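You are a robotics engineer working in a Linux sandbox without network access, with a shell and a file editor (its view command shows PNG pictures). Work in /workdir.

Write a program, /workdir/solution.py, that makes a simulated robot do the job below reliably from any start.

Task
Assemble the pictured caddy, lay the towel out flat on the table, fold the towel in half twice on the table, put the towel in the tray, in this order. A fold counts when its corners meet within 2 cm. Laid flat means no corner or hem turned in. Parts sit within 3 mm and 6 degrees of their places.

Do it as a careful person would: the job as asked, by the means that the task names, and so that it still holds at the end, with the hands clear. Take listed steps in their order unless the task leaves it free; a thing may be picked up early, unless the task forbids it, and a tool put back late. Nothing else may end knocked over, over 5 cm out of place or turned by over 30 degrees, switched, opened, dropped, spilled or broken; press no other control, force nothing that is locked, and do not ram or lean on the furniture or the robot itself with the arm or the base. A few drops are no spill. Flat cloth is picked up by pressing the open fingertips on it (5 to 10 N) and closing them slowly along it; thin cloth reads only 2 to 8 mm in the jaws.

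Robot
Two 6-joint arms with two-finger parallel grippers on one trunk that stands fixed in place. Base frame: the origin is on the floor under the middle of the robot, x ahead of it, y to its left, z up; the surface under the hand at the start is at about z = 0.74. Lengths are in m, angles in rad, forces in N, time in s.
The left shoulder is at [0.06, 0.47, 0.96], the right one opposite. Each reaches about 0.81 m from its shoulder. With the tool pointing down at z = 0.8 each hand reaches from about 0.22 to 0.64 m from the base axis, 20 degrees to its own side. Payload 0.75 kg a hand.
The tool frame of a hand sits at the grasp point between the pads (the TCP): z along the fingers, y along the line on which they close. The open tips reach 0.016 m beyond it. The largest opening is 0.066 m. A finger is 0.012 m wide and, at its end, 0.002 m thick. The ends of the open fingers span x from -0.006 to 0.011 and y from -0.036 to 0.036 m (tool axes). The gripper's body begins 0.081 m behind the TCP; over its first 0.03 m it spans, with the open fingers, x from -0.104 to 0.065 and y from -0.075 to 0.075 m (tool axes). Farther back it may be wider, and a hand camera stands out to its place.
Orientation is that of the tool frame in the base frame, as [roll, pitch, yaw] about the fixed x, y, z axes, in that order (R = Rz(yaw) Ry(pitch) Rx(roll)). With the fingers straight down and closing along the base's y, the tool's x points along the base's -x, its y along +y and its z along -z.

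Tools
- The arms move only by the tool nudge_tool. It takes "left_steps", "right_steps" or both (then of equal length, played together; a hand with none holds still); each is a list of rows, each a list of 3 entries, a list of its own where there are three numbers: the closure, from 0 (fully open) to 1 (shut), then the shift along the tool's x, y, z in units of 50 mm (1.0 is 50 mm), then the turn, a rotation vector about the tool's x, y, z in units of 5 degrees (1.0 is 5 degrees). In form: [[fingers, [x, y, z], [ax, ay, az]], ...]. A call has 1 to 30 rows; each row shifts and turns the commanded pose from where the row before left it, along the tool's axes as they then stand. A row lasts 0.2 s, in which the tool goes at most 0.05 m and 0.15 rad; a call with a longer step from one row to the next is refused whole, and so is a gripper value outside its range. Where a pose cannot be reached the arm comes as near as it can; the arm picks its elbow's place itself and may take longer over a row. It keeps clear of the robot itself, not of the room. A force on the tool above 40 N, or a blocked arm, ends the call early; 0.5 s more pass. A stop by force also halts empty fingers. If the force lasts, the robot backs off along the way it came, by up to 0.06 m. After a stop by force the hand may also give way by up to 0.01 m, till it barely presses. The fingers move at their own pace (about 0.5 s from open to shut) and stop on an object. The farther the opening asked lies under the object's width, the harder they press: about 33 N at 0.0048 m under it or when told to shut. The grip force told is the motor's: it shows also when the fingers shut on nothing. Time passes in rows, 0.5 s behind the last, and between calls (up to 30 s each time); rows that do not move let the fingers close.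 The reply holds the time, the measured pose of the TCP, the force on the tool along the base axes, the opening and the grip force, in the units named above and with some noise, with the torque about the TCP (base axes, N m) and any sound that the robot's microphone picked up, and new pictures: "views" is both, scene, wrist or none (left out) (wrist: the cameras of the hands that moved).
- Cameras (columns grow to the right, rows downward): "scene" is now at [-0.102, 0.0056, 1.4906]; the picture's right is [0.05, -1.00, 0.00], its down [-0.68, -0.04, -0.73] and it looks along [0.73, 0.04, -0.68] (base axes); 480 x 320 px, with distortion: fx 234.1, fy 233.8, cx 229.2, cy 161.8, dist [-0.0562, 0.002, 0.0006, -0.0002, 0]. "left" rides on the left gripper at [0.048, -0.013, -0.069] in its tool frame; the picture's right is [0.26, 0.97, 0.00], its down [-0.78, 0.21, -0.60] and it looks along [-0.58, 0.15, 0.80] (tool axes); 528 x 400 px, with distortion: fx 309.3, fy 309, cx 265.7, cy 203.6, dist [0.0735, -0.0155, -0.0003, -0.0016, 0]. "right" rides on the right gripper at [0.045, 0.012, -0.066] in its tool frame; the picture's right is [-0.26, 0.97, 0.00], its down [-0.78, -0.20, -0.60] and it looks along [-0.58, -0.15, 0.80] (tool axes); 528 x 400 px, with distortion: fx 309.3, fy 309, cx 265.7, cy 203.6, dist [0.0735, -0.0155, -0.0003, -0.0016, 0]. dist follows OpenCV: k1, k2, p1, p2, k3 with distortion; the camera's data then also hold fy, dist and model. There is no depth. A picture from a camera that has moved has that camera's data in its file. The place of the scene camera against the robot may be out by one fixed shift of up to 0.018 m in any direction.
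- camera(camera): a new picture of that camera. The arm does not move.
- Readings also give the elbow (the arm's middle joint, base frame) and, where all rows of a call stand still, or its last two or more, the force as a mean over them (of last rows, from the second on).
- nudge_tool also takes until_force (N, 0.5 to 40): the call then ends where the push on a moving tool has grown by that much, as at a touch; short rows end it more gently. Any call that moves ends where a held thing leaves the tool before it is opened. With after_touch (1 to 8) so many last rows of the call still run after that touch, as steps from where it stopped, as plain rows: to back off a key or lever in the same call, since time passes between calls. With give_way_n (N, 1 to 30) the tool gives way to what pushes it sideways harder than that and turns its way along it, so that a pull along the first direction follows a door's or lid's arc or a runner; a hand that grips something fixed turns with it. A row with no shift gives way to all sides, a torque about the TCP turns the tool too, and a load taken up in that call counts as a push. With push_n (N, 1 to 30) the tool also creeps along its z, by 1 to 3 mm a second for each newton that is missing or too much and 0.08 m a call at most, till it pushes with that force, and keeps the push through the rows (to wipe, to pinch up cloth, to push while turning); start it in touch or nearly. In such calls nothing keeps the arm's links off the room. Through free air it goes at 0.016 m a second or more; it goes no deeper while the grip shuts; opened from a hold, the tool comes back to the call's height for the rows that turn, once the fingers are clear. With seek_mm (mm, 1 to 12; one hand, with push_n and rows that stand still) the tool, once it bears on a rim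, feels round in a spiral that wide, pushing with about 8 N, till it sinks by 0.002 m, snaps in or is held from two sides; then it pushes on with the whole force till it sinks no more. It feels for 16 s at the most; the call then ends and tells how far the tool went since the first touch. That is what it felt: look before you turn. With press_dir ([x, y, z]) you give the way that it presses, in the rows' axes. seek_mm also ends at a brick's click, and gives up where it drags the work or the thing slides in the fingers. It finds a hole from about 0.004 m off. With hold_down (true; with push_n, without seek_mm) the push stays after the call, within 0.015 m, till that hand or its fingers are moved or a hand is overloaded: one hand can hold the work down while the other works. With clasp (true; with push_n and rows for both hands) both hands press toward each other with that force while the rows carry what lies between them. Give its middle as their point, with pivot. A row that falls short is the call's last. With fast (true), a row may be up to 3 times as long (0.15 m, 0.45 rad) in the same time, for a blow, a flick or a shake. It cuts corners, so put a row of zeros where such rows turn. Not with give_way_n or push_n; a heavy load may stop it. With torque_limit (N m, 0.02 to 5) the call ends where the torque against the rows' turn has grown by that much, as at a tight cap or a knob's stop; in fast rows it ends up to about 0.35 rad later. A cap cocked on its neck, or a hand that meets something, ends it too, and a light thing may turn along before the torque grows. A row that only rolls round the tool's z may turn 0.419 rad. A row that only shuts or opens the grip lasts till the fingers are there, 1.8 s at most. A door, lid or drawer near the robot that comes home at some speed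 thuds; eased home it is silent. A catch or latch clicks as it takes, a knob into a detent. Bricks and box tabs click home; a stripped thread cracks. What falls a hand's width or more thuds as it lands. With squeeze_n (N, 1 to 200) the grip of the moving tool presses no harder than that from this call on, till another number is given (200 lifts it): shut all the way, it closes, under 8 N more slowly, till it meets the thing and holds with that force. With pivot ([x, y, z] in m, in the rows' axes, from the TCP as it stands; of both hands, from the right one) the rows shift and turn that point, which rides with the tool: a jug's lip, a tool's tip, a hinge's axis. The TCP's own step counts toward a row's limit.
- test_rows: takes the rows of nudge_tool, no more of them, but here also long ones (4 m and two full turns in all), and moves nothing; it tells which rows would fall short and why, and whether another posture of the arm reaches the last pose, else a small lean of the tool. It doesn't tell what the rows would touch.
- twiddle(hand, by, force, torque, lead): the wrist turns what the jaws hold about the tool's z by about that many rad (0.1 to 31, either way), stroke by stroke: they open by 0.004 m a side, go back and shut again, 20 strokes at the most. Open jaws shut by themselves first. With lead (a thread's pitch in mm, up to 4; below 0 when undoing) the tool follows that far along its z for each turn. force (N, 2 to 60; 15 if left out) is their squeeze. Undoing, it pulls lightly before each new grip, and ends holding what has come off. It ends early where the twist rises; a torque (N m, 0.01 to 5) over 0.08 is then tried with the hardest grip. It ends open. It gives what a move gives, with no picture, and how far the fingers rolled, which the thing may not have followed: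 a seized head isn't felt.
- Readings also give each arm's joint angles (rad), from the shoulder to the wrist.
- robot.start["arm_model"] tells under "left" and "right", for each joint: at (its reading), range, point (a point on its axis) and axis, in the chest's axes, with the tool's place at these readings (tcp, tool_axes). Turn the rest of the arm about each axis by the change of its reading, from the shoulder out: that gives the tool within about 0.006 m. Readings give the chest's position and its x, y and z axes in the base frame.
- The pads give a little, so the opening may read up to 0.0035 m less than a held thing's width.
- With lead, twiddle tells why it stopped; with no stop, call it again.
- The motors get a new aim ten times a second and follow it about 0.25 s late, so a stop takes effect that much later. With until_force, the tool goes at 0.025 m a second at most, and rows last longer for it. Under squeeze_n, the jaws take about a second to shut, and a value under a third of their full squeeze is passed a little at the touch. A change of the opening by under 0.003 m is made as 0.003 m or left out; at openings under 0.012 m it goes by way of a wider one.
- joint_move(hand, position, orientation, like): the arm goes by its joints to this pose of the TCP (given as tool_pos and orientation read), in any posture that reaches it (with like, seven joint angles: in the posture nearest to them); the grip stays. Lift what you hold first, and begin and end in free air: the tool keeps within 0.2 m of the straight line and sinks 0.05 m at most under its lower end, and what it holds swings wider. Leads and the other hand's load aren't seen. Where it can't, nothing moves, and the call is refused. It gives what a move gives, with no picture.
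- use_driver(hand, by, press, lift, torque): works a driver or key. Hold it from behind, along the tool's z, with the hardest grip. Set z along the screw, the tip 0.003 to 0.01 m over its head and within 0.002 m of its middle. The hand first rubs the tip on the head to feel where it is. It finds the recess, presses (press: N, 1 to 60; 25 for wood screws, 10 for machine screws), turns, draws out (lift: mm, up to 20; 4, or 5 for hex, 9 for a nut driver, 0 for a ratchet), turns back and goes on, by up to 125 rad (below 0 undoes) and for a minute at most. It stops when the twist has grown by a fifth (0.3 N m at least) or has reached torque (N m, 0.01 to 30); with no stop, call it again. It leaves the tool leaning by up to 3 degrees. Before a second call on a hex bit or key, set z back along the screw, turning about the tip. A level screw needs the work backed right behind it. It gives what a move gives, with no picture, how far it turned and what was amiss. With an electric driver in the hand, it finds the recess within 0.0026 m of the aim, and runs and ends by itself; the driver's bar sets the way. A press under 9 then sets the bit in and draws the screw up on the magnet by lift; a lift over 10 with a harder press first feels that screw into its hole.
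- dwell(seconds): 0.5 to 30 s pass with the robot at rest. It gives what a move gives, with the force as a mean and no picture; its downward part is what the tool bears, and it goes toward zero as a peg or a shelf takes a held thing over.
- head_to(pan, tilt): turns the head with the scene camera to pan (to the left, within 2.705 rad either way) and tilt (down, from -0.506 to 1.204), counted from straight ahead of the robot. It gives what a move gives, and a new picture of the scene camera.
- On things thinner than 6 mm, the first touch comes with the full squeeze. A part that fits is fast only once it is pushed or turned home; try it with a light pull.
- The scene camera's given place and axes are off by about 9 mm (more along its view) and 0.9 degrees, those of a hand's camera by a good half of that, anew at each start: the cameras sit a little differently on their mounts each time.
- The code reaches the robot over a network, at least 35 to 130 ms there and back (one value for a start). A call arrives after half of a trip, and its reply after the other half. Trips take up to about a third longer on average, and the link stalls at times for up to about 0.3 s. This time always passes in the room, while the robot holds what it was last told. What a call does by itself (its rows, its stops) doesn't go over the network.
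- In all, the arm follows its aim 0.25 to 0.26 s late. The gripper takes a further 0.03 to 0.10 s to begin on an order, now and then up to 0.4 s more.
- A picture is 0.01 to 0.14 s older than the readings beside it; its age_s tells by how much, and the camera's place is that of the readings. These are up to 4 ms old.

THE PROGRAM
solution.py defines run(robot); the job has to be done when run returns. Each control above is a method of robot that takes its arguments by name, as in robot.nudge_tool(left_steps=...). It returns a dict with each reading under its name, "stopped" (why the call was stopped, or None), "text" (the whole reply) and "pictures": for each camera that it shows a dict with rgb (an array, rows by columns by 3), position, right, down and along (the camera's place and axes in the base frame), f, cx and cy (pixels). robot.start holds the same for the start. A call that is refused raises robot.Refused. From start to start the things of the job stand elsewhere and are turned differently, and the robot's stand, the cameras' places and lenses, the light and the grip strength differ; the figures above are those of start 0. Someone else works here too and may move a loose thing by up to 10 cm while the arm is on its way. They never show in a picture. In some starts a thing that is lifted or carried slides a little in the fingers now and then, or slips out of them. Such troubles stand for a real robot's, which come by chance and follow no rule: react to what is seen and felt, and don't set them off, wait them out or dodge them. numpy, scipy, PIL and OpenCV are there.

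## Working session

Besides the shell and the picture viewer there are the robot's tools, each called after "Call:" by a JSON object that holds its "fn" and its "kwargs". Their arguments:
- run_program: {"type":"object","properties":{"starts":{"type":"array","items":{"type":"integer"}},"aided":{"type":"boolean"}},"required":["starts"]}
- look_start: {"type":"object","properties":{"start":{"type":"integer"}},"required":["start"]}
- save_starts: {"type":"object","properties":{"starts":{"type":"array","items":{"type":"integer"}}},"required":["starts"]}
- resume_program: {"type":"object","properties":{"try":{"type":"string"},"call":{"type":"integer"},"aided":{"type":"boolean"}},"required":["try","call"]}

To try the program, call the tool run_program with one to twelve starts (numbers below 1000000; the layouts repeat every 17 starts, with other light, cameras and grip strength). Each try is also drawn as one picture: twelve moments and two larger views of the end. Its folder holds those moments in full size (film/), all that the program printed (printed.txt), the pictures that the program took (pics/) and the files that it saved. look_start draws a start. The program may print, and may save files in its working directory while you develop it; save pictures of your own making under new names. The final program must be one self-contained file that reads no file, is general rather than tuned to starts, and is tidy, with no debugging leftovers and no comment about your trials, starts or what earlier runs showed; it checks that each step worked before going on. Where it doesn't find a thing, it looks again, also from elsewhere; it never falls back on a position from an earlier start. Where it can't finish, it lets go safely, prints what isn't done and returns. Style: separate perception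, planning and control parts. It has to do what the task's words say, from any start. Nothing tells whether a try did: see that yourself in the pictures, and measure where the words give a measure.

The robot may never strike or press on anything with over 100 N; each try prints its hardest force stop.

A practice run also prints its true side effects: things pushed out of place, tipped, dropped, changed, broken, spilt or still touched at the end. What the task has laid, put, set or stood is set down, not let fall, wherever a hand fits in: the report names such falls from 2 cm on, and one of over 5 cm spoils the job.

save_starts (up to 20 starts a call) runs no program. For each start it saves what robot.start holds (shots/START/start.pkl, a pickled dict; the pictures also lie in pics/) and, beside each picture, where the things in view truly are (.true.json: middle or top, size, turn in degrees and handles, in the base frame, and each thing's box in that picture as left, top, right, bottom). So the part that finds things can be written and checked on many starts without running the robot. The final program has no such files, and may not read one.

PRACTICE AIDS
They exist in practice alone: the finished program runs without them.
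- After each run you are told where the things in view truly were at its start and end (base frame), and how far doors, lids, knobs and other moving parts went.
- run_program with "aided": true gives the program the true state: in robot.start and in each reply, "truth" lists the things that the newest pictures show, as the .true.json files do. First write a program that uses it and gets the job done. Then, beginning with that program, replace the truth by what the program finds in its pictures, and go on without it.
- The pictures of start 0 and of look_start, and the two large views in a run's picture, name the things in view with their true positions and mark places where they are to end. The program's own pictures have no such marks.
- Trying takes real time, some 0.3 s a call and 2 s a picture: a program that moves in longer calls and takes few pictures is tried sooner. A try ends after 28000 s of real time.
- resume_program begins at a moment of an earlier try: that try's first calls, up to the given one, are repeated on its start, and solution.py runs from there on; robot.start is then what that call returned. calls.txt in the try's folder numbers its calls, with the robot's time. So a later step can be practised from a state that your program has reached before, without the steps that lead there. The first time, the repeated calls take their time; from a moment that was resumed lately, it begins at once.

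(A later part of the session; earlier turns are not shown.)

```bash
cd /workdir; cat src/22_things.py src/24_cloth.py src/30_planning.py src/32_lane.py
```

```text
# ======================================================================================
# Perception: the rigid things
# ======================================================================================

def outline(half_x, half_y, z, radius=0.0, x=0.0):
    """A level, closed line: a rectangle with rounded corners, or a circle."""
    points = []
    for quarter, (sx, sy) in enumerate(((1, 1), (-1, 1), (-1, -1), (1, -1))):
        for angle in (quarter + np.linspace(0, 1, 9 if radius else 1)) * np.pi / 2:
            points.append([x + sx * (half_x - radius), sy * (half_y - radius), z] + radius * heading(angle))
    return np.array(points + points[:1])


def circle(radius, z, x=0.0):
    return outline(radius, radius, z, radius, x)


def prism(half_x, half_y, low, high, radius=0.0, x=0.0):
    return np.vstack([outline(half_x, half_y, z, radius, x) for z in (low, high)])


def rounded_box(half_x, half_y, height, bevel, radius=None):
    """A box whose level edges are rounded by `bevel`, and its upright ones by `radius`."""
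    rings = []
    for angle in np.linspace(0, np.pi / 2, 4):
        inset, rise = bevel * (1 - np.cos(angle)), bevel * (1 - np.sin(angle))
        rings.append(prism(half_x - inset, half_y - inset, rise, height - rise, (radius or bevel) - inset + 1e-5))
    return np.vstack(rings)


TRAY_SIZE, TRAY_FLOOR = np.array([0.31, 0.24, 0.029]), 0.004
TRAY = Shape(WHITE, [rounded_box(0.155, 0.12, TRAY_SIZE[2], 0.002, 0.02)])
BOARD_HEIGHT = 0.008
BOARD = Shape(YELLOW, [rounded_box(0.095, 0.09, 0.009, 0.0034, 0.008)])
CADDY_FLOOR, CADDY_TOP, WELL_X, RING_X = 0.0145, 0.0215, -0.0347, 0.0477
CADDY = Shape(WHITE,
              [rounded_box(0.0817, 0.038, CADDY_FLOOR, 0.0034), prism(0.0464, 0.035, CADDY_FLOOR, CADDY_TOP, x=WELL_X),
               prism(0.031, 0.031, CADDY_FLOOR, CADDY_TOP, 0.031, RING_X)],
              [outline(0.0414, 0.03, CADDY_TOP, x=WELL_X), outline(0.0464, 0.035, CADDY_TOP, x=WELL_X),
               circle(0.0275, CADDY_TOP, RING_X), circle(0.031, CADDY_TOP, RING_X)])
CUP = Shape(TEAL, [prism(0.026, 0.026, 0, 0.05, 0.026)], [circle(0.026, 0.05), circle(0.023, 0.05)])
SOAP = Shape(OLIVE, [rounded_box(0.0337, 0.022, 0.024, 0.004)])
GRID = Shape(WHITE, [prism(0.039, 0.028, 0.0188, 0.0198)],
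             [np.array([[x, -0.024, 0.0198], [x, 0.024, 0.0198]]) for x in np.arange(-0.033, 0.034, 0.006)])
TABLE_EDGE = Shape(WOOD, [], [np.linspace([0.0, 0.0, 0.0], [0.0, -1.0, 0.0], 40)])


class Chart:
    """A map of a part of the table, seen from straight above."""

    def __init__(self, low, high, cell):
        self.low, self.cell = np.array(low[:2], float), cell
        xs, ys = (np.arange(a, b, cell) for a, b in zip(low[:2], high[:2]))
        self.xy = np.stack(np.meshgrid(xs, ys, indexing="ij"), -1)
        self.shape = self.xy.shape[:2]

    def cells(self, points):
        """Column and row of points."""
        return ((np.asarray(points)[..., :2] - self.low) / self.cell)[..., ::-1]

    def places(self, cells):
        return np.asarray(cells, float)[..., ::-1] * self.cell + self.low

    def pixels(self, view, z):
        return view.project(np.dstack([self.xy, np.full(self.shape, z)]))

    def merge(self, views, images, z, least=False):
        """The mean (or the least) of what the views' images show at height z, and how many
        views show it."""
        pixels = [self.pixels(view, z) for view in views]
        seen = np.array([lookup(view.clear, own) for view, own in zip(views, pixels)])
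        values = np.array([sample(image.astype(np.float32), own) for image, own in zip(images, pixels)])
        count = np.float32(seen.sum(0))
        if least:
            return values.min(0, where=seen, initial=1e6) * (count > 0), count
        return (values * seen).sum(0) / np.maximum(count, 1), count

    def match(self, evidence, line, yaws, margin):
        """Where a footprint fits best, with evidence inside it and none in a margin round it.
        Returns the score (1 at best), the place and the yaw."""
        half = int((np.linalg.norm(line[:, :2], axis=1).max() + margin) / self.cell) + 2
        best = (-np.inf, None, None)
        for yaw in yaws:
            inside = np.zeros((2 * half + 1,) * 2, np.uint8)
            fill_hull(inside, (line @ rot_z(yaw).T)[:, 1::-1] / self.cell + half)
            rim = grown(inside, round(margin / self.cell)) & (inside == 0)
            template = np.float32(inside / inside.sum() - rim / rim.sum()) / 2
            scores = cv2.filter2D(np.float32(evidence), -1, template, borderType=cv2.BORDER_CONSTANT)
            _, score, _, cell = cv2.minMaxLoc(scores)
            if score > best[0]:
                best = (score, self.places(cell), yaw)
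        return best


def whiteness(view):
    """0 on the wood, 1 on white and grey things."""
    return np.clip(view.tones[..., :2] @ np.float32(WHITE) / np.dot(WHITE, WHITE), 0, 1)


def spot(views, chart, images, line, z, yaws, margin):
    """A first guess at a thing's place, from images that are 1 on it and 0 elsewhere."""
    share, count = chart.merge(views, images, z)
    return chart.match((2 * share - 1) * (count > 0), line, yaws, margin)


def spot_tray(views):
    chart = Chart((0.2, -0.7), (0.85, 0.35), 0.005)
    images = [view.likeness(WHITE, 0.11) > 0.5 for view in views]
    score, xy, yaw = spot(views, chart, images, outline(0.155, 0.12, 0), TABLE + 0.02,
                          np.radians(np.arange(-90, 90, 4)), 0.02)
    return Body(TRAY, pose(rot_z(yaw), point(xy, TABLE))) if score > 0.4 else None


def spot_table_edges(views):
    """The near and the left edge of the table, as bodies whose x axis points off the table."""
    chart = Chart((0.1, -0.8), (0.75, 0.85), 0.004)
    share, count = chart.merge(views, [view.likeness(WOOD, 0.11) > 0.5 for view in views], TABLE)
    wood, seen = share > 0.5, count > 0
    near = np.argmin(np.cumsum(wood.sum(1) / np.maximum(seen.sum(1), 20) - 0.2))
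    left = np.argmax(np.cumsum(wood[near:].sum(0) / np.maximum(seen[near:].sum(0), 20) - 0.2))
    x, y = chart.xy[near, left]
    spread = (1e-5, 1e-5, 0.03, 0.03, 1e-5, 1e-6)
    return (Body(TABLE_EDGE, pose(rot_z(np.pi), (x, y - 1.04, TABLE)), spread),
            Body(TABLE_EDGE, pose(rot_z(np.pi / 2), (x + 0.04, y, TABLE)), spread))
# ======================================================================================
# Perception: the towel
# ======================================================================================

CLOTH = TABLE + 0.002  # height of flat cloth
TOWEL_LENGTH, TOWEL_WIDTH = 0.468, 0.33


def clothness(view):
    """0 on the wood, 1 on the towel, whose red and white checks are both bluer than the wood."""
    return np.clip(view.tones[..., 1] / WHITE[1], 0, 1)


def redness(view):
    """Above 0 on the towel's red checks."""
    return np.minimum(view.tones[..., 0] + 0.035, -0.12 - view.tones[..., 1])


def fit_line(points):
    """A point on the best line through the points, its direction and their scatter round it."""
    middle = points.mean(0)
    _, spread, axes = np.linalg.svd(points - middle, full_matrices=False)
    return middle, axes[0] * np.sign(axes[0] @ (points[-1] - points[0])), spread[1] / np.sqrt(len(points))


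def crossing(first, second):
    """Where two lines, each a point and a direction, meet."""
    steps = np.linalg.lstsq(np.column_stack([first[1], -second[1]]), second[0] - first[0], rcond=None)[0]
    return first[0] + steps[0] * first[1]


class Tip:
    """A point of the towel's outline, with the heading from it into the cloth."""

    def __init__(self, contour, index, reach):
        sides = [contour[(index + way * np.arange(reach // 6, reach)) % len(contour)] for way in (1, -1)]
        lines = [fit_line(side) for side in sides]
        self.place = contour[index]
        self.bluntness = length(crossing(*lines) - self.place)
        if self.bluntness < 0.006:
            self.place = crossing(*lines)
        self.inward = bearing(lines[0][1] + lines[1][1])
        self.angle = float(np.arccos(np.clip(lines[0][1] @ lines[1][1], -1, 1)))
        self.roughness = max(line[2] for line in lines)

    def inside(self, depth):
        return self.place + depth * heading(self.inward)[:2]


class Outline:
    """The towel's outline on a chart of the table, as far as the views show it."""

    STEP = 0.001  # distance between the points of the contour

    def __init__(self, views, chart, bare, z=CLOTH):
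        """`bare` tells for places whether there is nothing but the table top under the towel."""
        share, count = chart.merge(views, [clothness(view) for view in views], z, least=True)
        self.red = chart.merge(views, [redness(view) for view in views], z)[0]
        self.chart, self.known = chart, (count > 0) & bare(chart.xy)
        red = grown(shrunk(self.red > 0, 1), round(0.054 / chart.cell))
        beyond_sheen = grown(shrunk(share > 0.78, round(0.002 / chart.cell)), round(0.006 / chart.cell))
        cloth = np.where(self.known, red, shrunk(red, round(0.05 / chart.cell))) & beyond_sheen & (share > 0.5)
        found, labels = cv2.connectedComponents(np.uint8(cloth))
        red_areas = np.bincount(labels[self.red > 0], minlength=found + 1)[1:] * chart.cell**2
        if red_areas.max() < 0.0001:
            raise Failure("the towel is not in view")
        self.mask = labels == 1 + red_areas.argmax()
        border = max(cv2.findContours(np.uint8(self.mask), cv2.RETR_EXTERNAL, cv2.CHAIN_APPROX_NONE)[0], key=len)
        border = gaussian_filter1d(np.float32(chart.places(border[:, 0])), 1.0, axis=0, mode="wrap")
        self.area = cv2.contourArea(border)
        closed = np.vstack([border, border[:1]])
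        run = np.r_[0, np.cumsum(np.linalg.norm(np.diff(closed, axis=0), axis=1))]
        self.contour = np.stack([np.interp(np.arange(0, run[-1], self.STEP), run, c) for c in closed.T], -1)
        self.sure = lookup(shrunk(np.pad(self.known, 1), 2)[1:-1, 1:-1], chart.cells(self.contour))

    def tip_at(self, index, reach=0.035):
        return Tip(self.contour, index, round(reach / self.STEP))

    def tips(self, reach=0.035, widest=2.2):
        """The points at which the outline turns outward through less than the angle `widest`."""
        count, steps = len(self.contour), round(reach / self.STEP)
        ahead, behind = (unit(np.roll(self.contour, way * steps * 2 // 3, 0) - self.contour) for way in (-1, 1))
        angles = np.arccos(np.clip((ahead * behind).sum(1), -1, 1))
        convex = lookup(self.mask, self.chart.cells(self.contour + unit(ahead + behind) * reach / 4))
        angles[~convex] = np.pi
        sharpest = angles == minimum_filter1d(angles, steps, mode="wrap")
        sure = minimum_filter1d(self.sure, steps, mode="wrap")
        return [self.tip_at(i, reach) for i in range(count) if sharpest[i] and sure[i] and angles[i] < widest]

    def tip_toward(self, outward, near=None, within=0.06):
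        """The point of the outline that lies farthest along a heading, of those near a place."""
        usable = np.ones(len(self.contour), bool)
        if near is not None:
            usable = self.sure & (np.linalg.norm(self.contour - near[:2], axis=1) < within)
        if not usable.any():
            raise Failure("the towel is not where it was seen")
        return self.tip_at(np.where(usable, self.contour @ heading(outward)[:2], -np.inf).argmax(), 0.04)

    def border(self, inner, inward):
        """Where the line through a place with the heading `inward` comes onto the cloth."""
        places = inner[:2] + np.arange(0.02, -0.07, -self.STEP / 2)[:, None] * heading(inward)[:2]
        covered = np.flatnonzero(lookup(self.mask, self.chart.cells(places)))
        return places[covered[-1]] if len(covered) else inner[:2]

    def edge(self, middle, outward, half_length, within=0.035):
        """The straight edge that faces `outward` and passes near `middle`, fitted over
        `half_length` to either side."""
        ahead, across = heading(outward)[:2], heading(outward + np.pi / 2)[:2]
        offsets = self.contour - middle[:2]
        close, points = np.abs(offsets @ ahead) < within, []
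        for station in np.arange(-half_length, half_length, 0.003):
            column = np.flatnonzero(close & (np.abs(offsets @ across - station) < 0.0015))
            if len(column) and self.sure[index := column[(offsets[column] @ ahead).argmax()]]:
                points.append(self.contour[index])
        if len(points) < 8:
            raise Failure("an edge of the towel is hidden")
        return fit_edge(np.array(points))

    def corner(self, near, outward, sideways):
        """Where the two edges that face these headings would meet if the corner lay quite flat."""
        first, second = heading(outward)[:2], heading(sideways)[:2]
        tip = self.tip_toward(bearing(first + second), near).place
        with contextlib.suppress(Failure):
            corner = crossing(self.edge(tip - 0.05 * second, outward, 0.03), self.edge(tip - 0.045 * first, sideways, 0.025))
            if length(corner - tip) < 0.025:
                return corner
        return tip

    def far_corners(self, guesses, yaw):
        """The left and right end of the edge that faces a heading; one of them may be hidden."""
        ahead, width = heading(yaw)[:2], length(guesses[0] - guesses[1])
        edge = self.edge(guesses.mean(0), yaw, width / 2 - 0.02, 0.05)
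        leftward, found = edge[1] * np.sign(edge[1] @ (guesses[0] - guesses[1])), []
        for side, guess in zip((1, -1), guesses):
            with contextlib.suppress(Failure):
                below = crossing(edge, (guess, ahead)) - 0.04 * ahead
                beside, _, _ = self.edge(below, yaw + side * np.pi / 2, 0.028, 0.05)
                end = edge[0] + (beside - edge[0]) @ leftward * leftward
                found.append(end - side * leftward * width / 2)
        if not found:
            raise Failure("the towel's far corners are hidden")
        return np.mean(found, 0) + np.outer([1, -1], leftward) * width / 2

    def stripes(self, region, angle):
        """How clearly the checks in a region run along and across a heading."""
        inner = np.float32(shrunk(self.mask, 3))
        red = self.red - cv2.GaussianBlur(self.red * inner, (0, 0), 10) / (cv2.GaussianBlur(inner, (0, 0), 10) + 1e-3)
        region, energy = np.float32(region) * inner, 0.0
        for way in (angle, angle + np.pi / 2):
            kernel, step = np.zeros((35, 35), np.float32), np.round(17 * heading(way)[1::-1]).astype(int)
            cv2.line(kernel, 17 - step, 17 + step, 1)
            along, share = (cv2.filter2D(image, -1, kernel / kernel.sum()) for image in (red * region, region))
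            energy += (along[share > 0.9]**2).sum() / ((share > 0.9).sum() + 1)
        return energy


def fit_edge(points):
    """The line through most of the points."""
    line = fit_line(points)
    for _ in range(3):
        distances = np.abs((points - line[0]) @ [line[1][1], -line[1][0]])
        line = fit_line(points[distances <= max(np.percentile(distances, 70), 0.002)])
    return line


class Sheet:
    """The towel seen as a quadrangle. Its corners are in the order near left, near right, far
    right, far left; `flaw` is the farthest that the outline lies from the quadrangle's sides."""

    def __init__(self, outline):
        contour = outline.contour
        box = cv2.boxPoints(cv2.minAreaRect(np.float32(contour))).astype(float)
        box = np.array(sorted(box, key=lambda corner: (bearing(corner - box.mean(0)) - np.pi / 2) % (2 * np.pi)))
        sides = unit(np.roll(box, -1, 0) - box)
        self.tips = [outline.tip_toward(bearing(outward)) for outward in np.roll(sides, 1, 0) - sides]
        self.corners = np.array([outline.corner(tip.place, bearing(before), bearing(-after))
                                 for tip, before, after in zip(self.tips, np.roll(sides, 1, 0), sides)])
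        self.sides = np.linalg.norm(np.roll(self.corners, -1, 0) - self.corners, axis=1)
        self.yaw = bearing(self.corners[[0, 3]].mean(0) - self.corners[[1, 2]].mean(0)) - np.pi / 2
        polygon = np.float32(self.corners * 1000)
        self.flaw = max(abs(cv2.pointPolygonTest(polygon, tuple(p * 1000), True)) for p in contour[::4]) / 1000
        self.outline = outline


def uppermost_peak(outline, left, right):
    """Whether of two peaks of a towel that lies doubled along its diagonal the left one belongs
    to the upper layer: where the layers overlap, the checks then run along its hem."""
    way = np.sign(np.cos(left.inward))
    hems = left.inward - way * left.angle / 2, right.inward + way * right.angle / 2
    notch = crossing((left.place, heading(hems[0])[:2]), (right.place, heading(hems[1])[:2]))
    offsets = outline.chart.xy - notch
    overlap = ((offsets @ heading(hems[0] + way * np.pi / 2)[:2] > 0) & (offsets @ heading(hems[1] - way * np.pi / 2)[:2] > 0)
               & (np.linalg.norm(offsets, axis=2) < 0.16))
    return outline.stripes(overlap, hems[0]) > outline.stripes(overlap, hems[1])
# ======================================================================================
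# Planning: postures from which to look and to grasp
# ======================================================================================

def resting_posture(side):
    """Folded back over the arm's own stand, out of the scene camera's view of the work."""
    return np.array([0.45 if side == "left" else -0.6, -0.75, 1.85, 0.0, 1.75, 0.0])


def gaze(eye_in_tool, eye, target, roll):
    """A tool pose whose camera stands at `eye` and shows the target in the part of its picture
    that the fingers leave free. With roll 0 the fingers close across the base's x axis."""
    sight = unit(eye_in_tool[:3, :3] @ [0.0, -0.33, 1.0])
    start = pointing_down(roll)
    wanted = unit(np.asarray(target) - eye)
    axis = np.cross(start @ sight, wanted)
    rotation = turn(unit(axis) * np.arctan2(length(axis), start @ sight @ wanted)) @ start
    return pose(rotation, eye - rotation @ eye_in_tool[:3, 3])


def comfortable(joints):
    """Whether a posture exists and keeps the wrist away from its singular and end positions."""
    return joints is not None and joints[4] > 0.3 and abs(joints[3]) < 1.5 and abs(joints[5]) < 2.7


def survey_postures(model, eye_in_tool, targets, low, high, count):
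    """Postures, as different as can be, that look at the targets from within a box."""
    random = np.random.default_rng(0)
    found = []
    for attempt in range(1500):
        which = attempt % len(targets)
        eye = random.uniform(low, high)
        sight = targets[which] - eye
        tool = gaze(eye_in_tool, eye, targets[which], random.uniform(-2.4, 2.4))
        joints = model.solve(tool)
        steep = -sight[2] > 0.6 * length(sight)
        if comfortable(joints) and abs(joints[5]) < 1.7 and steep and tool[2, 2] < -0.5:
            found.append((which, joints))
    chosen = []
    for turn_number in range(count):
        options = [q for which, q in found if which == turn_number % len(targets)] or [q for _, q in found]
        if not options:
            raise Failure("no posture from which to look")
        weights = np.array([1.5, 1.5, 1.5, 1.0, 1.0, 0.6])
        chosen.append(max(options, key=lambda q: min((length((q - c) * weights) for c in chosen), default=0)))
    return chosen


def shortest_tour(start, postures):
    """The postures in an order that always goes on to the nearest."""
    postures, tour = list(postures), [start]
    while postures:
        tour.append(postures.pop(int(np.argmin([length(q - tour[-1]) for q in postures]))))
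    return tour[1:]


FINGER_ENDS = np.array([[-0.003, 0, FINGER_TIP], [0.009, 0, FINGER_TIP]])
HOUSING = np.array([[x, y, z] for x in (-0.104, 0.065) for y in (-0.075, 0.075) for z in (-0.081, -0.111)])


def fingertips(tool):
    """The place between the fingertips, at the height of their lowest end."""
    ends = apply(tool, FINGER_ENDS)
    return point(ends.mean(0), ends[:, 2].min())


def clears(model, tool):
    """Whether the gripper's body stays above what stands on the table."""
    corners = apply(tool, HOUSING)
    return (corners[:, 2] > model.floor(corners)).all()


def stretch(joints):
    return length(links(joints)[1][1])


def upright_yaw(tool):
    """The yaw that the tool has once its fingers are swung straight down."""
    axis = np.cross(tool[:3, 2], -UP)
    return bearing(-turn(unit(axis) * np.arctan2(length(axis), -tool[2, 2])) @ tool[:3, 0])


def pinch_pose(model, options, z=TABLE, tilt=0.0, sweep=0.0, like=None, least_lean=-0.75):
    """The easiest pose with the fingertips on the level z, for one of the options (cost, place,
    heading from the outer to the inner finger). `tilt` lowers the outer finger, `sweep` is
    the way that the hand goes as it shuts; the yaw stays within a quarter turn of `like`."""
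    found = []
    for cost, place, axis in options:
        for yaw, lean in itertools.product((axis + np.pi / 2, axis - np.pi / 2), np.arange(least_lean, 0.96, 0.05)):
            if like is not None and abs(wrap(yaw - like)) > np.pi / 2:
                continue
            tool = standing(point(place, z), turn(-tilt * heading(axis + np.pi / 2)) @ pointing_down(yaw, lean, yaw))
            joints = model.solve(tool)
            if comfortable(joints) and clears(model, tool) and all(
                    comfortable(model.solve(shifted(tool, shift))) for shift in (0.04 * UP, sweep * heading(axis))):
                found.append((cost + abs(lean) + 0.15 * abs(joints[5]) + 12 * max(0, stretch(joints) - 0.57), tool))
    if not found:
        raise Failure("a place on the towel is out of reach")
    return min(found, key=lambda entry: entry[0])[1]


def standing(place, rotation):
    """The tool pose that has the fingertips at a place."""
    return pose(rotation, place - fingertips(pose(rotation)))


def backed_off(model, tool, distance):
    """A posture from which the hand's camera sees the place of the fingertips of a pose."""
    for back in (distance, 0.75 * distance, 0.5 * distance):
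        joints = model.solve(tool @ pose(position=(back / 3, 0, -back)))
        if comfortable(joints):
            return joints
    return model.solve(shifted(tool, 0.04 * UP))


def swerves(axis, widest):
    """Headings round a wanted one, each with a cost that grows with its distance from it."""
    return [(2 * abs(swerve), axis + swerve) for swerve in widest * np.linspace(-1, 1, 9)]


def reaching(model, place, rotation, near=None, relaxed=0.585):
    """A posture with the fingertips at a place, for which the tool leans outward from the given
    rotation no more than it takes to keep the wrist within `relaxed` of the shoulder. Near the
    table the hand also turns its slim side down."""
    outward, posture = bearing(place - model.shoulder[:3, 3]), None
    spare = np.clip(wrap(outward - upright_yaw(pose(rotation))), -0.6, 0.6)
    for lean in np.arange(0, 1.9, 0.02):
        tools = (standing(place, turn(lean * heading(outward - np.pi / 2)) @ rot_z(share * spare) @ rotation)
                 for share in np.linspace(0, 1, 7))
        tool = next((tool for tool in tools if clears(model, tool)), None)
        joints = None if tool is None else model.solve(tool, near)
        if joints is not None and joints[4] > 0.2:
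            posture = joints
            if stretch(joints) < relaxed:
                break
    return posture
# ======================================================================================
# Planning: where on the table the towel is worked on
# ======================================================================================

class Lane:
    """The free table left of the tray. Its frame lies on the table's near edge and on the lane's
    right border; places in it are given as (ahead, across, height)."""

    def __init__(self, near_edge, left_edge, tray):
        corner = crossing((near_edge.place[:2], near_edge.pose()[:2, 1]), (left_edge.place[:2], left_edge.pose()[:2, 1]))
        table = pose(rot_z(near_edge.yaw - np.pi), point(corner, TABLE))
        free = -apply(inverse(table) @ tray.pose(), TRAY.solids[0])[:, 1].max()
        self.width = min(free - 0.03, max(0.49, corner[1] - 0.02))
        self.frame = table @ pose(position=(0, -self.width, 0))
        self.yaw = bearing(self.frame[:3, 0])
        self.chart = Chart((corner[0] - 0.04, corner[1] - 0.95), (corner[0] + 0.7, corner[1] + 0.04), 0.002)

    def at(self, ahead, across, height=0.0):
        return apply(self.frame, [ahead, across, height])

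    def local(self, place):
        return apply(inverse(self.frame), point(place, TABLE))[:2]
```

```bash
cd /workdir; cat src/40_control.py src/42_cloth.py src/50_task.py
```

```text
# ======================================================================================
# Control: moving the soft arms exactly, gripping, taking pictures
# ======================================================================================

ROW_TIME = 0.2
FRICTION = np.array([3.3, 17.0, 9.0, 3.5, 4.3, 4.5]) * 1e-3    # how far each joint trails its command
COMPLIANCE = np.array([2.1, 2.4, 1.1, 3.5, 3.5, 3.5]) * 1e-3   # rad that a joint gives per N m


def sag(joints, force):
    """How far the joints give under the arm's weight and a force on the tool."""
    axes, pivots = joint_axes(joints)
    (_, _, tool), (elbow, wrist, tcp) = links(joints)
    loads = [(elbow / 2, -11.0 * UP, 2), ((elbow + wrist) / 2, -12.4 * UP, 3),
             (wrist + 0.08 * tool[:, 2], -11.0 * UP, 6), (tcp, force, 6)]
    torques = np.zeros(6)
    for place, load, carried_by in loads:
        torques[:carried_by] += (np.cross(place - pivots, load) * axes).sum(1)[:carried_by]
    return COMPLIANCE * torques


class Motion:
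    """A planned run of one arm: for each row the joint angles, opening and force of pressing."""

    def __init__(self, arm):
        self.arm = arm
        self.steps = [(arm.joints, arm.opening, arm.press)]

    @property
    def tool(self):
        return self.arm.model.tool(self.steps[-1][0])

    def add(self, path, opening=None, press=None):
        _, old_opening, old_press = self.steps[-1]
        opening = old_opening if opening is None else opening
        press = old_press if press is None else press
        for share, joints in zip(np.linspace(0, 1, len(path) + 1)[1:], path):
            self.steps.append((joints, old_opening + share * (opening - old_opening),
                               old_press + share * (press - old_press)))
        return self

    def rows_to(self, target, speed):
        distance, angle = separation(self.tool, target)
        return max(1, int(np.ceil(max(distance / speed, angle / 0.6) / ROW_TIME)))

    def line(self, target, speed=0.15, rows=None, **changes):
        """Goes on to a pose along a straight line."""
        start, path = self.tool, [self.steps[-1][0]]
        rows = rows or self.rows_to(target, speed)
        for share in np.linspace(0, 1, rows + 1)[1:]:
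            joints = self.arm.model.solve(blend(start, target, share), path[-1])
            if joints is None:
                raise Failure(f"the {self.arm.side} arm cannot reach {target[:3, 3].round(2)}")
            path.append(joints)
        return self.add(path[1:], **changes)

    def shift(self, shift, speed=0.15, **options):
        return self.line(shifted(self.tool, shift), speed, **options)

    def swing(self, joints, speed=0.2, **changes):
        """Goes on to a posture by turning all joints evenly."""
        start = self.steps[-1][0]
        tools = [forward(q) for q in np.linspace(start, joints, 9)]
        distance, angle = np.sum([separation(a, b) for a, b in zip(tools, tools[1:])], 0)
        rows = int(np.ceil(max(distance / speed, angle / 0.6, np.abs(joints - start).max() / 0.9, 0.01) / ROW_TIME))
        return self.add(np.linspace(start, joints, rows + 1)[1:], **changes)

    def reach(self, place, rotation, near=None, **options):
        joints = reaching(self.arm.model, place, rotation, near, **options)
        if joints is None:
            raise Failure(f"the {self.arm.side} arm cannot reach {place.round(2)}")
        return joints

    def turn_to(self, place, rotation):
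        """The angle through which the tool turns on its way to a place."""
        return separation(self.tool, self.arm.model.tool(self.reach(place, rotation)))[1]

    def carry(self, place, rows, rotation):
        """Takes the fingertips straight to a place and the tool as near to a rotation as it gets there."""
        start, end, path = self.tool, self.arm.model.tool(self.reach(place, rotation)), [self.steps[-1][0]]
        for share in np.linspace(0, 1, rows + 1)[1:]:
            between = fingertips(start) + share * (place - fingertips(start))
            path.append(self.reach(between, blend(start, end, share)[:3, :3], path[-1], relaxed=FULL_STRETCH))
        return self.add(path[1:])

    def goto(self, tool, speed=0.25, **changes):
        """Swings to the posture for a pose."""
        joints = self.arm.model.solve(tool)
        if joints is None:
            raise Failure(f"the {self.arm.side} arm cannot reach {tool[:3, 3].round(2)}")
        return self.swing(joints, speed, **changes)

    def wait(self, rows, **changes):
        return self.add([self.steps[-1][0]] * rows, **changes)

    def commands(self):
        """Poses to command, which lead the planned ones by the joints' friction and sag."""
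        commands = []
        for (before, _, _), (joints, opening, press) in zip(self.steps, self.steps[1:]):
            loaded = sag(joints, press * UP)
            effort = joints - before + np.clip(sag(joints, 0 * UP) - loaded, -5e-4, 5e-4)
            lead = FRICTION * np.clip(effort / 5e-4, -1, 1)
            commands.append((self.arm.model.shoulder @ forward(joints + lead - loaded), opening))
        return commands


class Arm:
    """One arm with its gripper and camera."""

    def __init__(self, rig, side):
        self.rig, self.side = rig, side
        self.model = ArmModel(side)
        self.camera = Camera(rig.reading["pictures"][side], self.model, self.joints, self.width)
        self.opening, self.press = OPENING, 0.0
        self.command = None

    def read(self, name):
        return np.array(self.rig.reading[f"{self.side}_{name}"], float)

    @property
    def joints(self):
        stated = pose(Rotation.from_euler("xyz", self.read("orientation")).as_matrix(), self.read("tool_pos"))
        angles = self.read("joint angles")[[0, 1, 3, 4, 5, 6]]
        if self.side == "left":
            angles *= [-1, 1, 1, -1, 1, -1]
        exact = backward(inverse(self.model.shoulder) @ stated, angles, 0.605)
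        return angles if exact is None or np.abs(exact - angles).max() > 0.05 else exact

    @property
    def tool(self):
        return self.model.tool(self.joints)

    @property
    def width(self):
        return float(self.read("grip_width"))

    @property
    def tips(self):
        return fingertips(self.tool)

    @property
    def holds(self):
        return self.opening == 0 and self.width > 0.001

    def plan(self):
        return Motion(self)

    def take_over(self):
        """Makes the commanded pose known by commanding the pose at which the arm stands."""
        joints = self.joints
        self.command = self.model.shoulder @ forward(joints - sag(joints, 0 * UP))
        angles = Rotation.from_matrix(self.command[:3, :3]).as_euler("xyz")
        self.rig.call("joint_move", hand=self.side, position=self.command[:3, 3].tolist(),
                      orientation=angles.tolist(), like=self.read("joint angles").tolist())

    def row(self, command, opening):
        step = inverse(self.command) @ command
        rotation = turn_vector(step[:3, :3])
        self.command = self.command @ pose(turn(rotation), step[:3, 3])
        return [float(np.clip(1 - opening / OPENING, 0, 1)), (step[:3, 3] / 0.05).tolist(),
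                (rotation / np.radians(5)).tolist()]

    def settle(self, target, tolerance=0.0007):
        """Corrects what is left of the way to a pose."""
        for _ in range(3):
            distance, angle = separation(self.tool, target)
            if distance < tolerance and angle < 15 * tolerance:
                return
            self.rig.play(self.plan().line(target, 0.05))

    def view(self, picture):
        return View(self.camera, picture, self.joints, self.width)

    def look(self):
        return self.view(self.rig.call("camera", camera=self.side)["pictures"][self.side])


class Rig:
    """The robot: both arms and the scene camera."""

    def __init__(self, robot):
        self.robot = robot
        self.reading = dict(robot.start)
        self.camera = Camera(self.reading["pictures"]["scene"])
        self.left, self.right = Arm(self, "left"), Arm(self, "right")

    def call(self, tool, **arguments):
        try:
            reply = getattr(self.robot, tool)(**arguments)
        except self.robot.Refused as refusal:
            raise Failure(f"{tool} was refused: {refusal}") from refusal
        self.reading.update(reply)
        return reply

    def look(self):
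        return View(self.camera, self.call("camera", camera="scene")["pictures"]["scene"])

    def aim_head(self):
        self.camera = Camera(self.call("head_to", pan=0.0, tilt=0.85)["pictures"]["scene"])

    def grip(self, arms, opening, rows, **options):
        """Opens or shuts the fingers evenly over some rows, while the arms keep still."""
        steps = {}
        for arm in arms:
            openings = np.linspace(max(arm.opening, arm.width), opening, rows + 1)[1:].clip(0, OPENING)
            steps[f"{arm.side}_steps"] = [[1 - float(each) / OPENING, [0, 0, 0], [0, 0, 0]] for each in openings]
            arm.opening = opening
        if self.call("nudge_tool", **steps, **options)["stopped"]:
            self.call("nudge_tool", **{side: own[-1:] for side, own in steps.items()}, **options)
            for arm in arms:
                arm.command, arm.press = None, 0.0

    def play(self, *motions, look=False, **options):
        """Runs the motions of one or both arms together; with `look`, returns their views."""
        count = max(len(motion.steps) for motion in motions)
        tracks = []
        for motion in motions:
            if motion.arm.command is None:
                motion.arm.take_over()
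            commands = motion.wait(count + 1 - len(motion.steps)).commands()
            tracks.append(commands[:-1] + commands[-2:-1] * 2 + commands[-1:])
        rows = {motion.arm: [] for motion in motions}
        for aims in zip(*tracks):
            starts = [arm.command for arm in rows]
            gaps = np.array([separation(start, aim) for start, (aim, _) in zip(starts, aims)])
            parts = max(1, int(np.ceil((gaps / [0.049, 0.147]).max() / (3 if options.get("fast") else 1))))
            for part in range(1, parts + 1):
                for arm, start, (aim, opening) in zip(rows, starts, aims):
                    rows[arm].append(arm.row(blend(start, aim, part / parts), opening))
        for motion in motions:
            _, motion.arm.opening, motion.arm.press = motion.steps[-1]
        total = len(rows[motions[0].arm])
        for first in range(0, total, 30):
            steps = {f"{arm.side}_steps": own[first:first + 30] for arm, own in rows.items()}
            if look and first + 30 >= total:
                options["views"] = "wrist"
            reply = self.call("nudge_tool", **steps, **options)
            if reply["stopped"]:
                for arm in rows:
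                    arm.command, arm.press = None, 0.0
                raise Stopped(f"a move was stopped: {reply['stopped']}")
        return [arm.view(reply["pictures"][arm.side]) for arm in rows] if look else None
# ======================================================================================
# Control: handling cloth
# ======================================================================================

PINCH_FORCE = 7.0
FRICTION_READING = 4.5  # what the joints' friction adds to the reading of a downward push


def press_down(rig, poses, opening, force=PINCH_FORCE):
    """Sets the fingers of some arms down at their poses, till each bears on the table with a force."""
    motions = []
    for arm, tool in poses.items():
        motion = arm.plan().line(shifted(tool, 0.025 * UP), opening=opening).line(shifted(tool, 0.002 * UP), 0.04)
        motions.append(motion.wait(1, press=force + 3).wait(1))
    for _ in range(4):
        rig.play(*motions)
        missing = {motion.arm: force + FRICTION_READING - motion.arm.read("mean force")[2] for motion in motions}
        motions = [arm.plan().wait(1, press=arm.press + 0.7 * lack).wait(1) for arm, lack in missing.items() if lack > 1.5]
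        if not motions:
            return


def sweeping(arm, tool, opening, press):
    """A motion that shuts the fingers of a tilted hand so that the higher one stays where it presses
    on the cloth, while the lower one sweeps over the table and turns the edge up against it."""
    side, tilt = np.sign(tool[2, 1]), abs(tool[2, 1])
    arm.opening = width = arm.width
    start, motion = arm.tool, arm.plan().wait(1, press=press)
    pivot, axis = apply(start, [0, side * width / 2, FINGER_TIP]), unit(np.cross(side * tool[:3, 1], UP))
    for gap in np.linspace(width, 0, int(width / 0.005) + 2)[1:]:
        more = tilt * opening * (1 / max(gap, opening / 2) - 1 / max(width, opening / 2))
        rotation = turn(more * axis) @ start[:3, :3]
        motion.line(pose(rotation, pivot - rotation @ [0, side * gap / 2, FINGER_TIP]), rows=1, opening=gap)
    return motion


def pinch(rig, poses, opening):
    """Presses the open fingers of some arms down astride an edge of the cloth, shuts them slowly
    and eases off. Cloth that slides on the fingers meanwhile ends a call, which is then taken up again."""
    press_down(rig, poses, opening)
    presses = {arm: arm.press for arm in poses}
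    for _ in range(4):
        with contextlib.suppress(Stopped):
            if sweeps := [sweeping(arm, tool, opening, presses[arm]) for arm, tool in poses.items() if arm.width > 0.012]:
                rig.play(*sweeps)
            break
    rig.grip(list(poses), 0.0, 1)
    lifted = {arm: shifted(arm.tool, 0.012 * UP) for arm in poses}
    for _ in range(2):
        with contextlib.suppress(Stopped):
            return rig.play(*[arm.plan().wait(1, press=0).line(tool, 0.06) for arm, tool in lifted.items()])


def carry(rig, routes, speed=0.15, rotations=None, rows=None, **options):
    """Takes the fingertips of some arms through their routes' places, in step. `rotations` lists
    for an arm the tool's rotation at each place, and `rows` the length of each leg. Fails if cloth
    is lost on the way."""
    motions, holding = [arm.plan() for arm in routes], [arm for arm in routes if arm.holds]
    for leg, places in enumerate(zip(*routes.values())):
        wanted = [rotations[arm][leg] if rotations else pointing_down(upright_yaw(arm.tool)) for arm in routes]
        seconds = max(max(length(place - fingertips(motion.tool)) / speed, motion.turn_to(place, rotation) / 0.7)
                      for motion, place, rotation in zip(motions, places, wanted))
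        for motion, place, rotation in zip(motions, places, wanted):
            motion.carry(place, rows[leg] if rows else int(seconds / ROW_TIME) + 1, rotation)
    views = rig.play(*motions, **options)
    if not all(arm.holds for arm in holding):
        raise Failure("the towel slipped out of the fingers")
    return views


def release(rig, arms, opening=0.03):
    """Opens the fingers and draws them up."""
    rig.grip(arms, opening, 1)
    carry(rig, {arm: [arm.tips + 0.06 * UP] for arm in arms}, rotations={arm: [arm.tool[:3, :3]] for arm in arms})


def drag(rig, paths, rotations):
    """Slides cloth over what it lies on, with the shut fingers of some arms pressed on it.
    The paths list a place for each row."""
    starts = {arm: arm.model.tool(arm.plan().reach(path[0], rotations[arm])) for arm, path in paths.items()}
    rig.play(*[arm.plan().goto(shifted(tool, 0.05 * UP), opening=0.0) for arm, tool in starts.items()])
    press_down(rig, starts, 0.0, 4.0)
    motions = []
    for arm, path in paths.items():
        motion, sunk = arm.plan(), arm.tips[2] - path[0][2]
        for place in path[1:]:
            joints = reaching(arm.model, place + sunk * UP, rotations[arm], motion.steps[-1][0])
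            motion.add([motion.steps[-1][0] if joints is None else joints])
        motions.append(motion.wait(1, press=0))
    rig.play(*motions)
    release(rig, list(paths), 0.0)
    rig.grip(list(paths), OPENING, 1)
# ======================================================================================
# The task: getting to know the robot and the table
# ======================================================================================

class Workplace:
    """What is known about the table, and the means to learn it."""

    def __init__(self, rig):
        self.rig = rig
        self.tray = self.near_edge = self.left_edge = None
        rig.left.model.floor = rig.right.model.floor = self.floor

    def rest(self, *arms, **changes):
        away = [arm for arm in arms if np.abs(arm.joints - resting_posture(arm.side)).max() > 0.1]
        if away:
            self.rig.play(*[arm.plan().swing(resting_posture(arm.side), 0.3, **changes) for arm in away])

    def bare(self, places, margin=0.004):
        """Whether these places lie on the table, and by a margin beside the tray."""
        points = np.concatenate([places[..., :2], np.full((*places.shape[:-1], 1), TABLE)], -1)
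        near, left, tray = (apply(inverse(body.pose()), points) for body in (self.near_edge, self.left_edge, self.tray))
        beside = (np.abs(tray[..., :2]) > TRAY_SIZE[:2] / 2 + margin).any(-1)
        return (near[..., 0] < -0.004) & (left[..., 0] < -0.004) & beside

    def floor(self, places):
        """The heights that are safely above the table and the tray."""
        over_tray = (np.abs(apply(inverse(self.tray.pose()), places)[..., :2]) < TRAY_SIZE[:2] / 2 + 0.05).all(-1)
        return TABLE + (TRAY_SIZE[2] + 0.004 if over_tray.any() else 0.012)

    def survey(self, arm, targets, low, high, count):
        postures = survey_postures(arm.model, arm.camera.pose(), targets, low, high, count)
        views = [self.rig.play(arm.plan().swing(q), look=True)[0] for q in shortest_tour(arm.joints, postures)]
        self.rest(arm)
        return views

    def calibrate(self):
        """Learns the errors of both arms and all cameras from pictures of the fingers, the tray
        and the table's edges."""
        rig, fingers = self.rig, []
        rig.aim_head()
        for arm in (rig.left, rig.right):
            view = arm.look()
            fingers += [Finger(view, 1), Finger(view, -1)]
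            fit([view], fingers[-2:], [40, 30, 20, 12, 6, 4, 3], calibrate=[arm.model.mount])
        self.rest(rig.left, rig.right)
        overview = rig.look()
        tray = spot_tray([overview])
        near, left = spot_table_edges([overview])
        middle, corner = tray.place, np.array([near.place[0] + 0.05, left.place[1] - 0.05, TABLE])
        views = self.survey(rig.left, [middle + [0, 0.03, 0], corner, middle + [-0.08, 0.08, 0]],
                            (0.22, middle[1] + 0.05, 0.99), (0.6, 0.45, 1.2), 9)
        views += self.survey(rig.right, [middle, middle + [-0.08, -0.25, 0], middle + [-0.05, -0.12, 0]],
                             (0.25, middle[1] - 0.45, 0.99), (0.6, middle[1] + 0.05, 1.2), 9)
        models = rig.left.model, rig.right.model
        unknowns = [unknown for model in models for unknown in model.unknowns]
        fit(views, [tray], [48, 40, 28], calibrate=[u for model in models for u in (model.offsets, model.stand)])
        fit(views, [tray] + fingers, [18, 10, 6], calibrate=unknowns)
        near, left = spot_table_edges(views)
        fit(views, [tray, near, left] + fingers, [14, 9, 6, 4, 3, 2, 2], calibrate=unknowns)
        fit([overview], [tray.fixed(), left.fixed()], [12, 8, 5], calibrate=[rig.camera.mount])
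        fit([overview], [tray.fixed(), left.fixed(), near.fixed()], [3, 2, 2], calibrate=[rig.camera.mount])
        self.tray, self.near_edge, self.left_edge = tray, near, left
        return views
```

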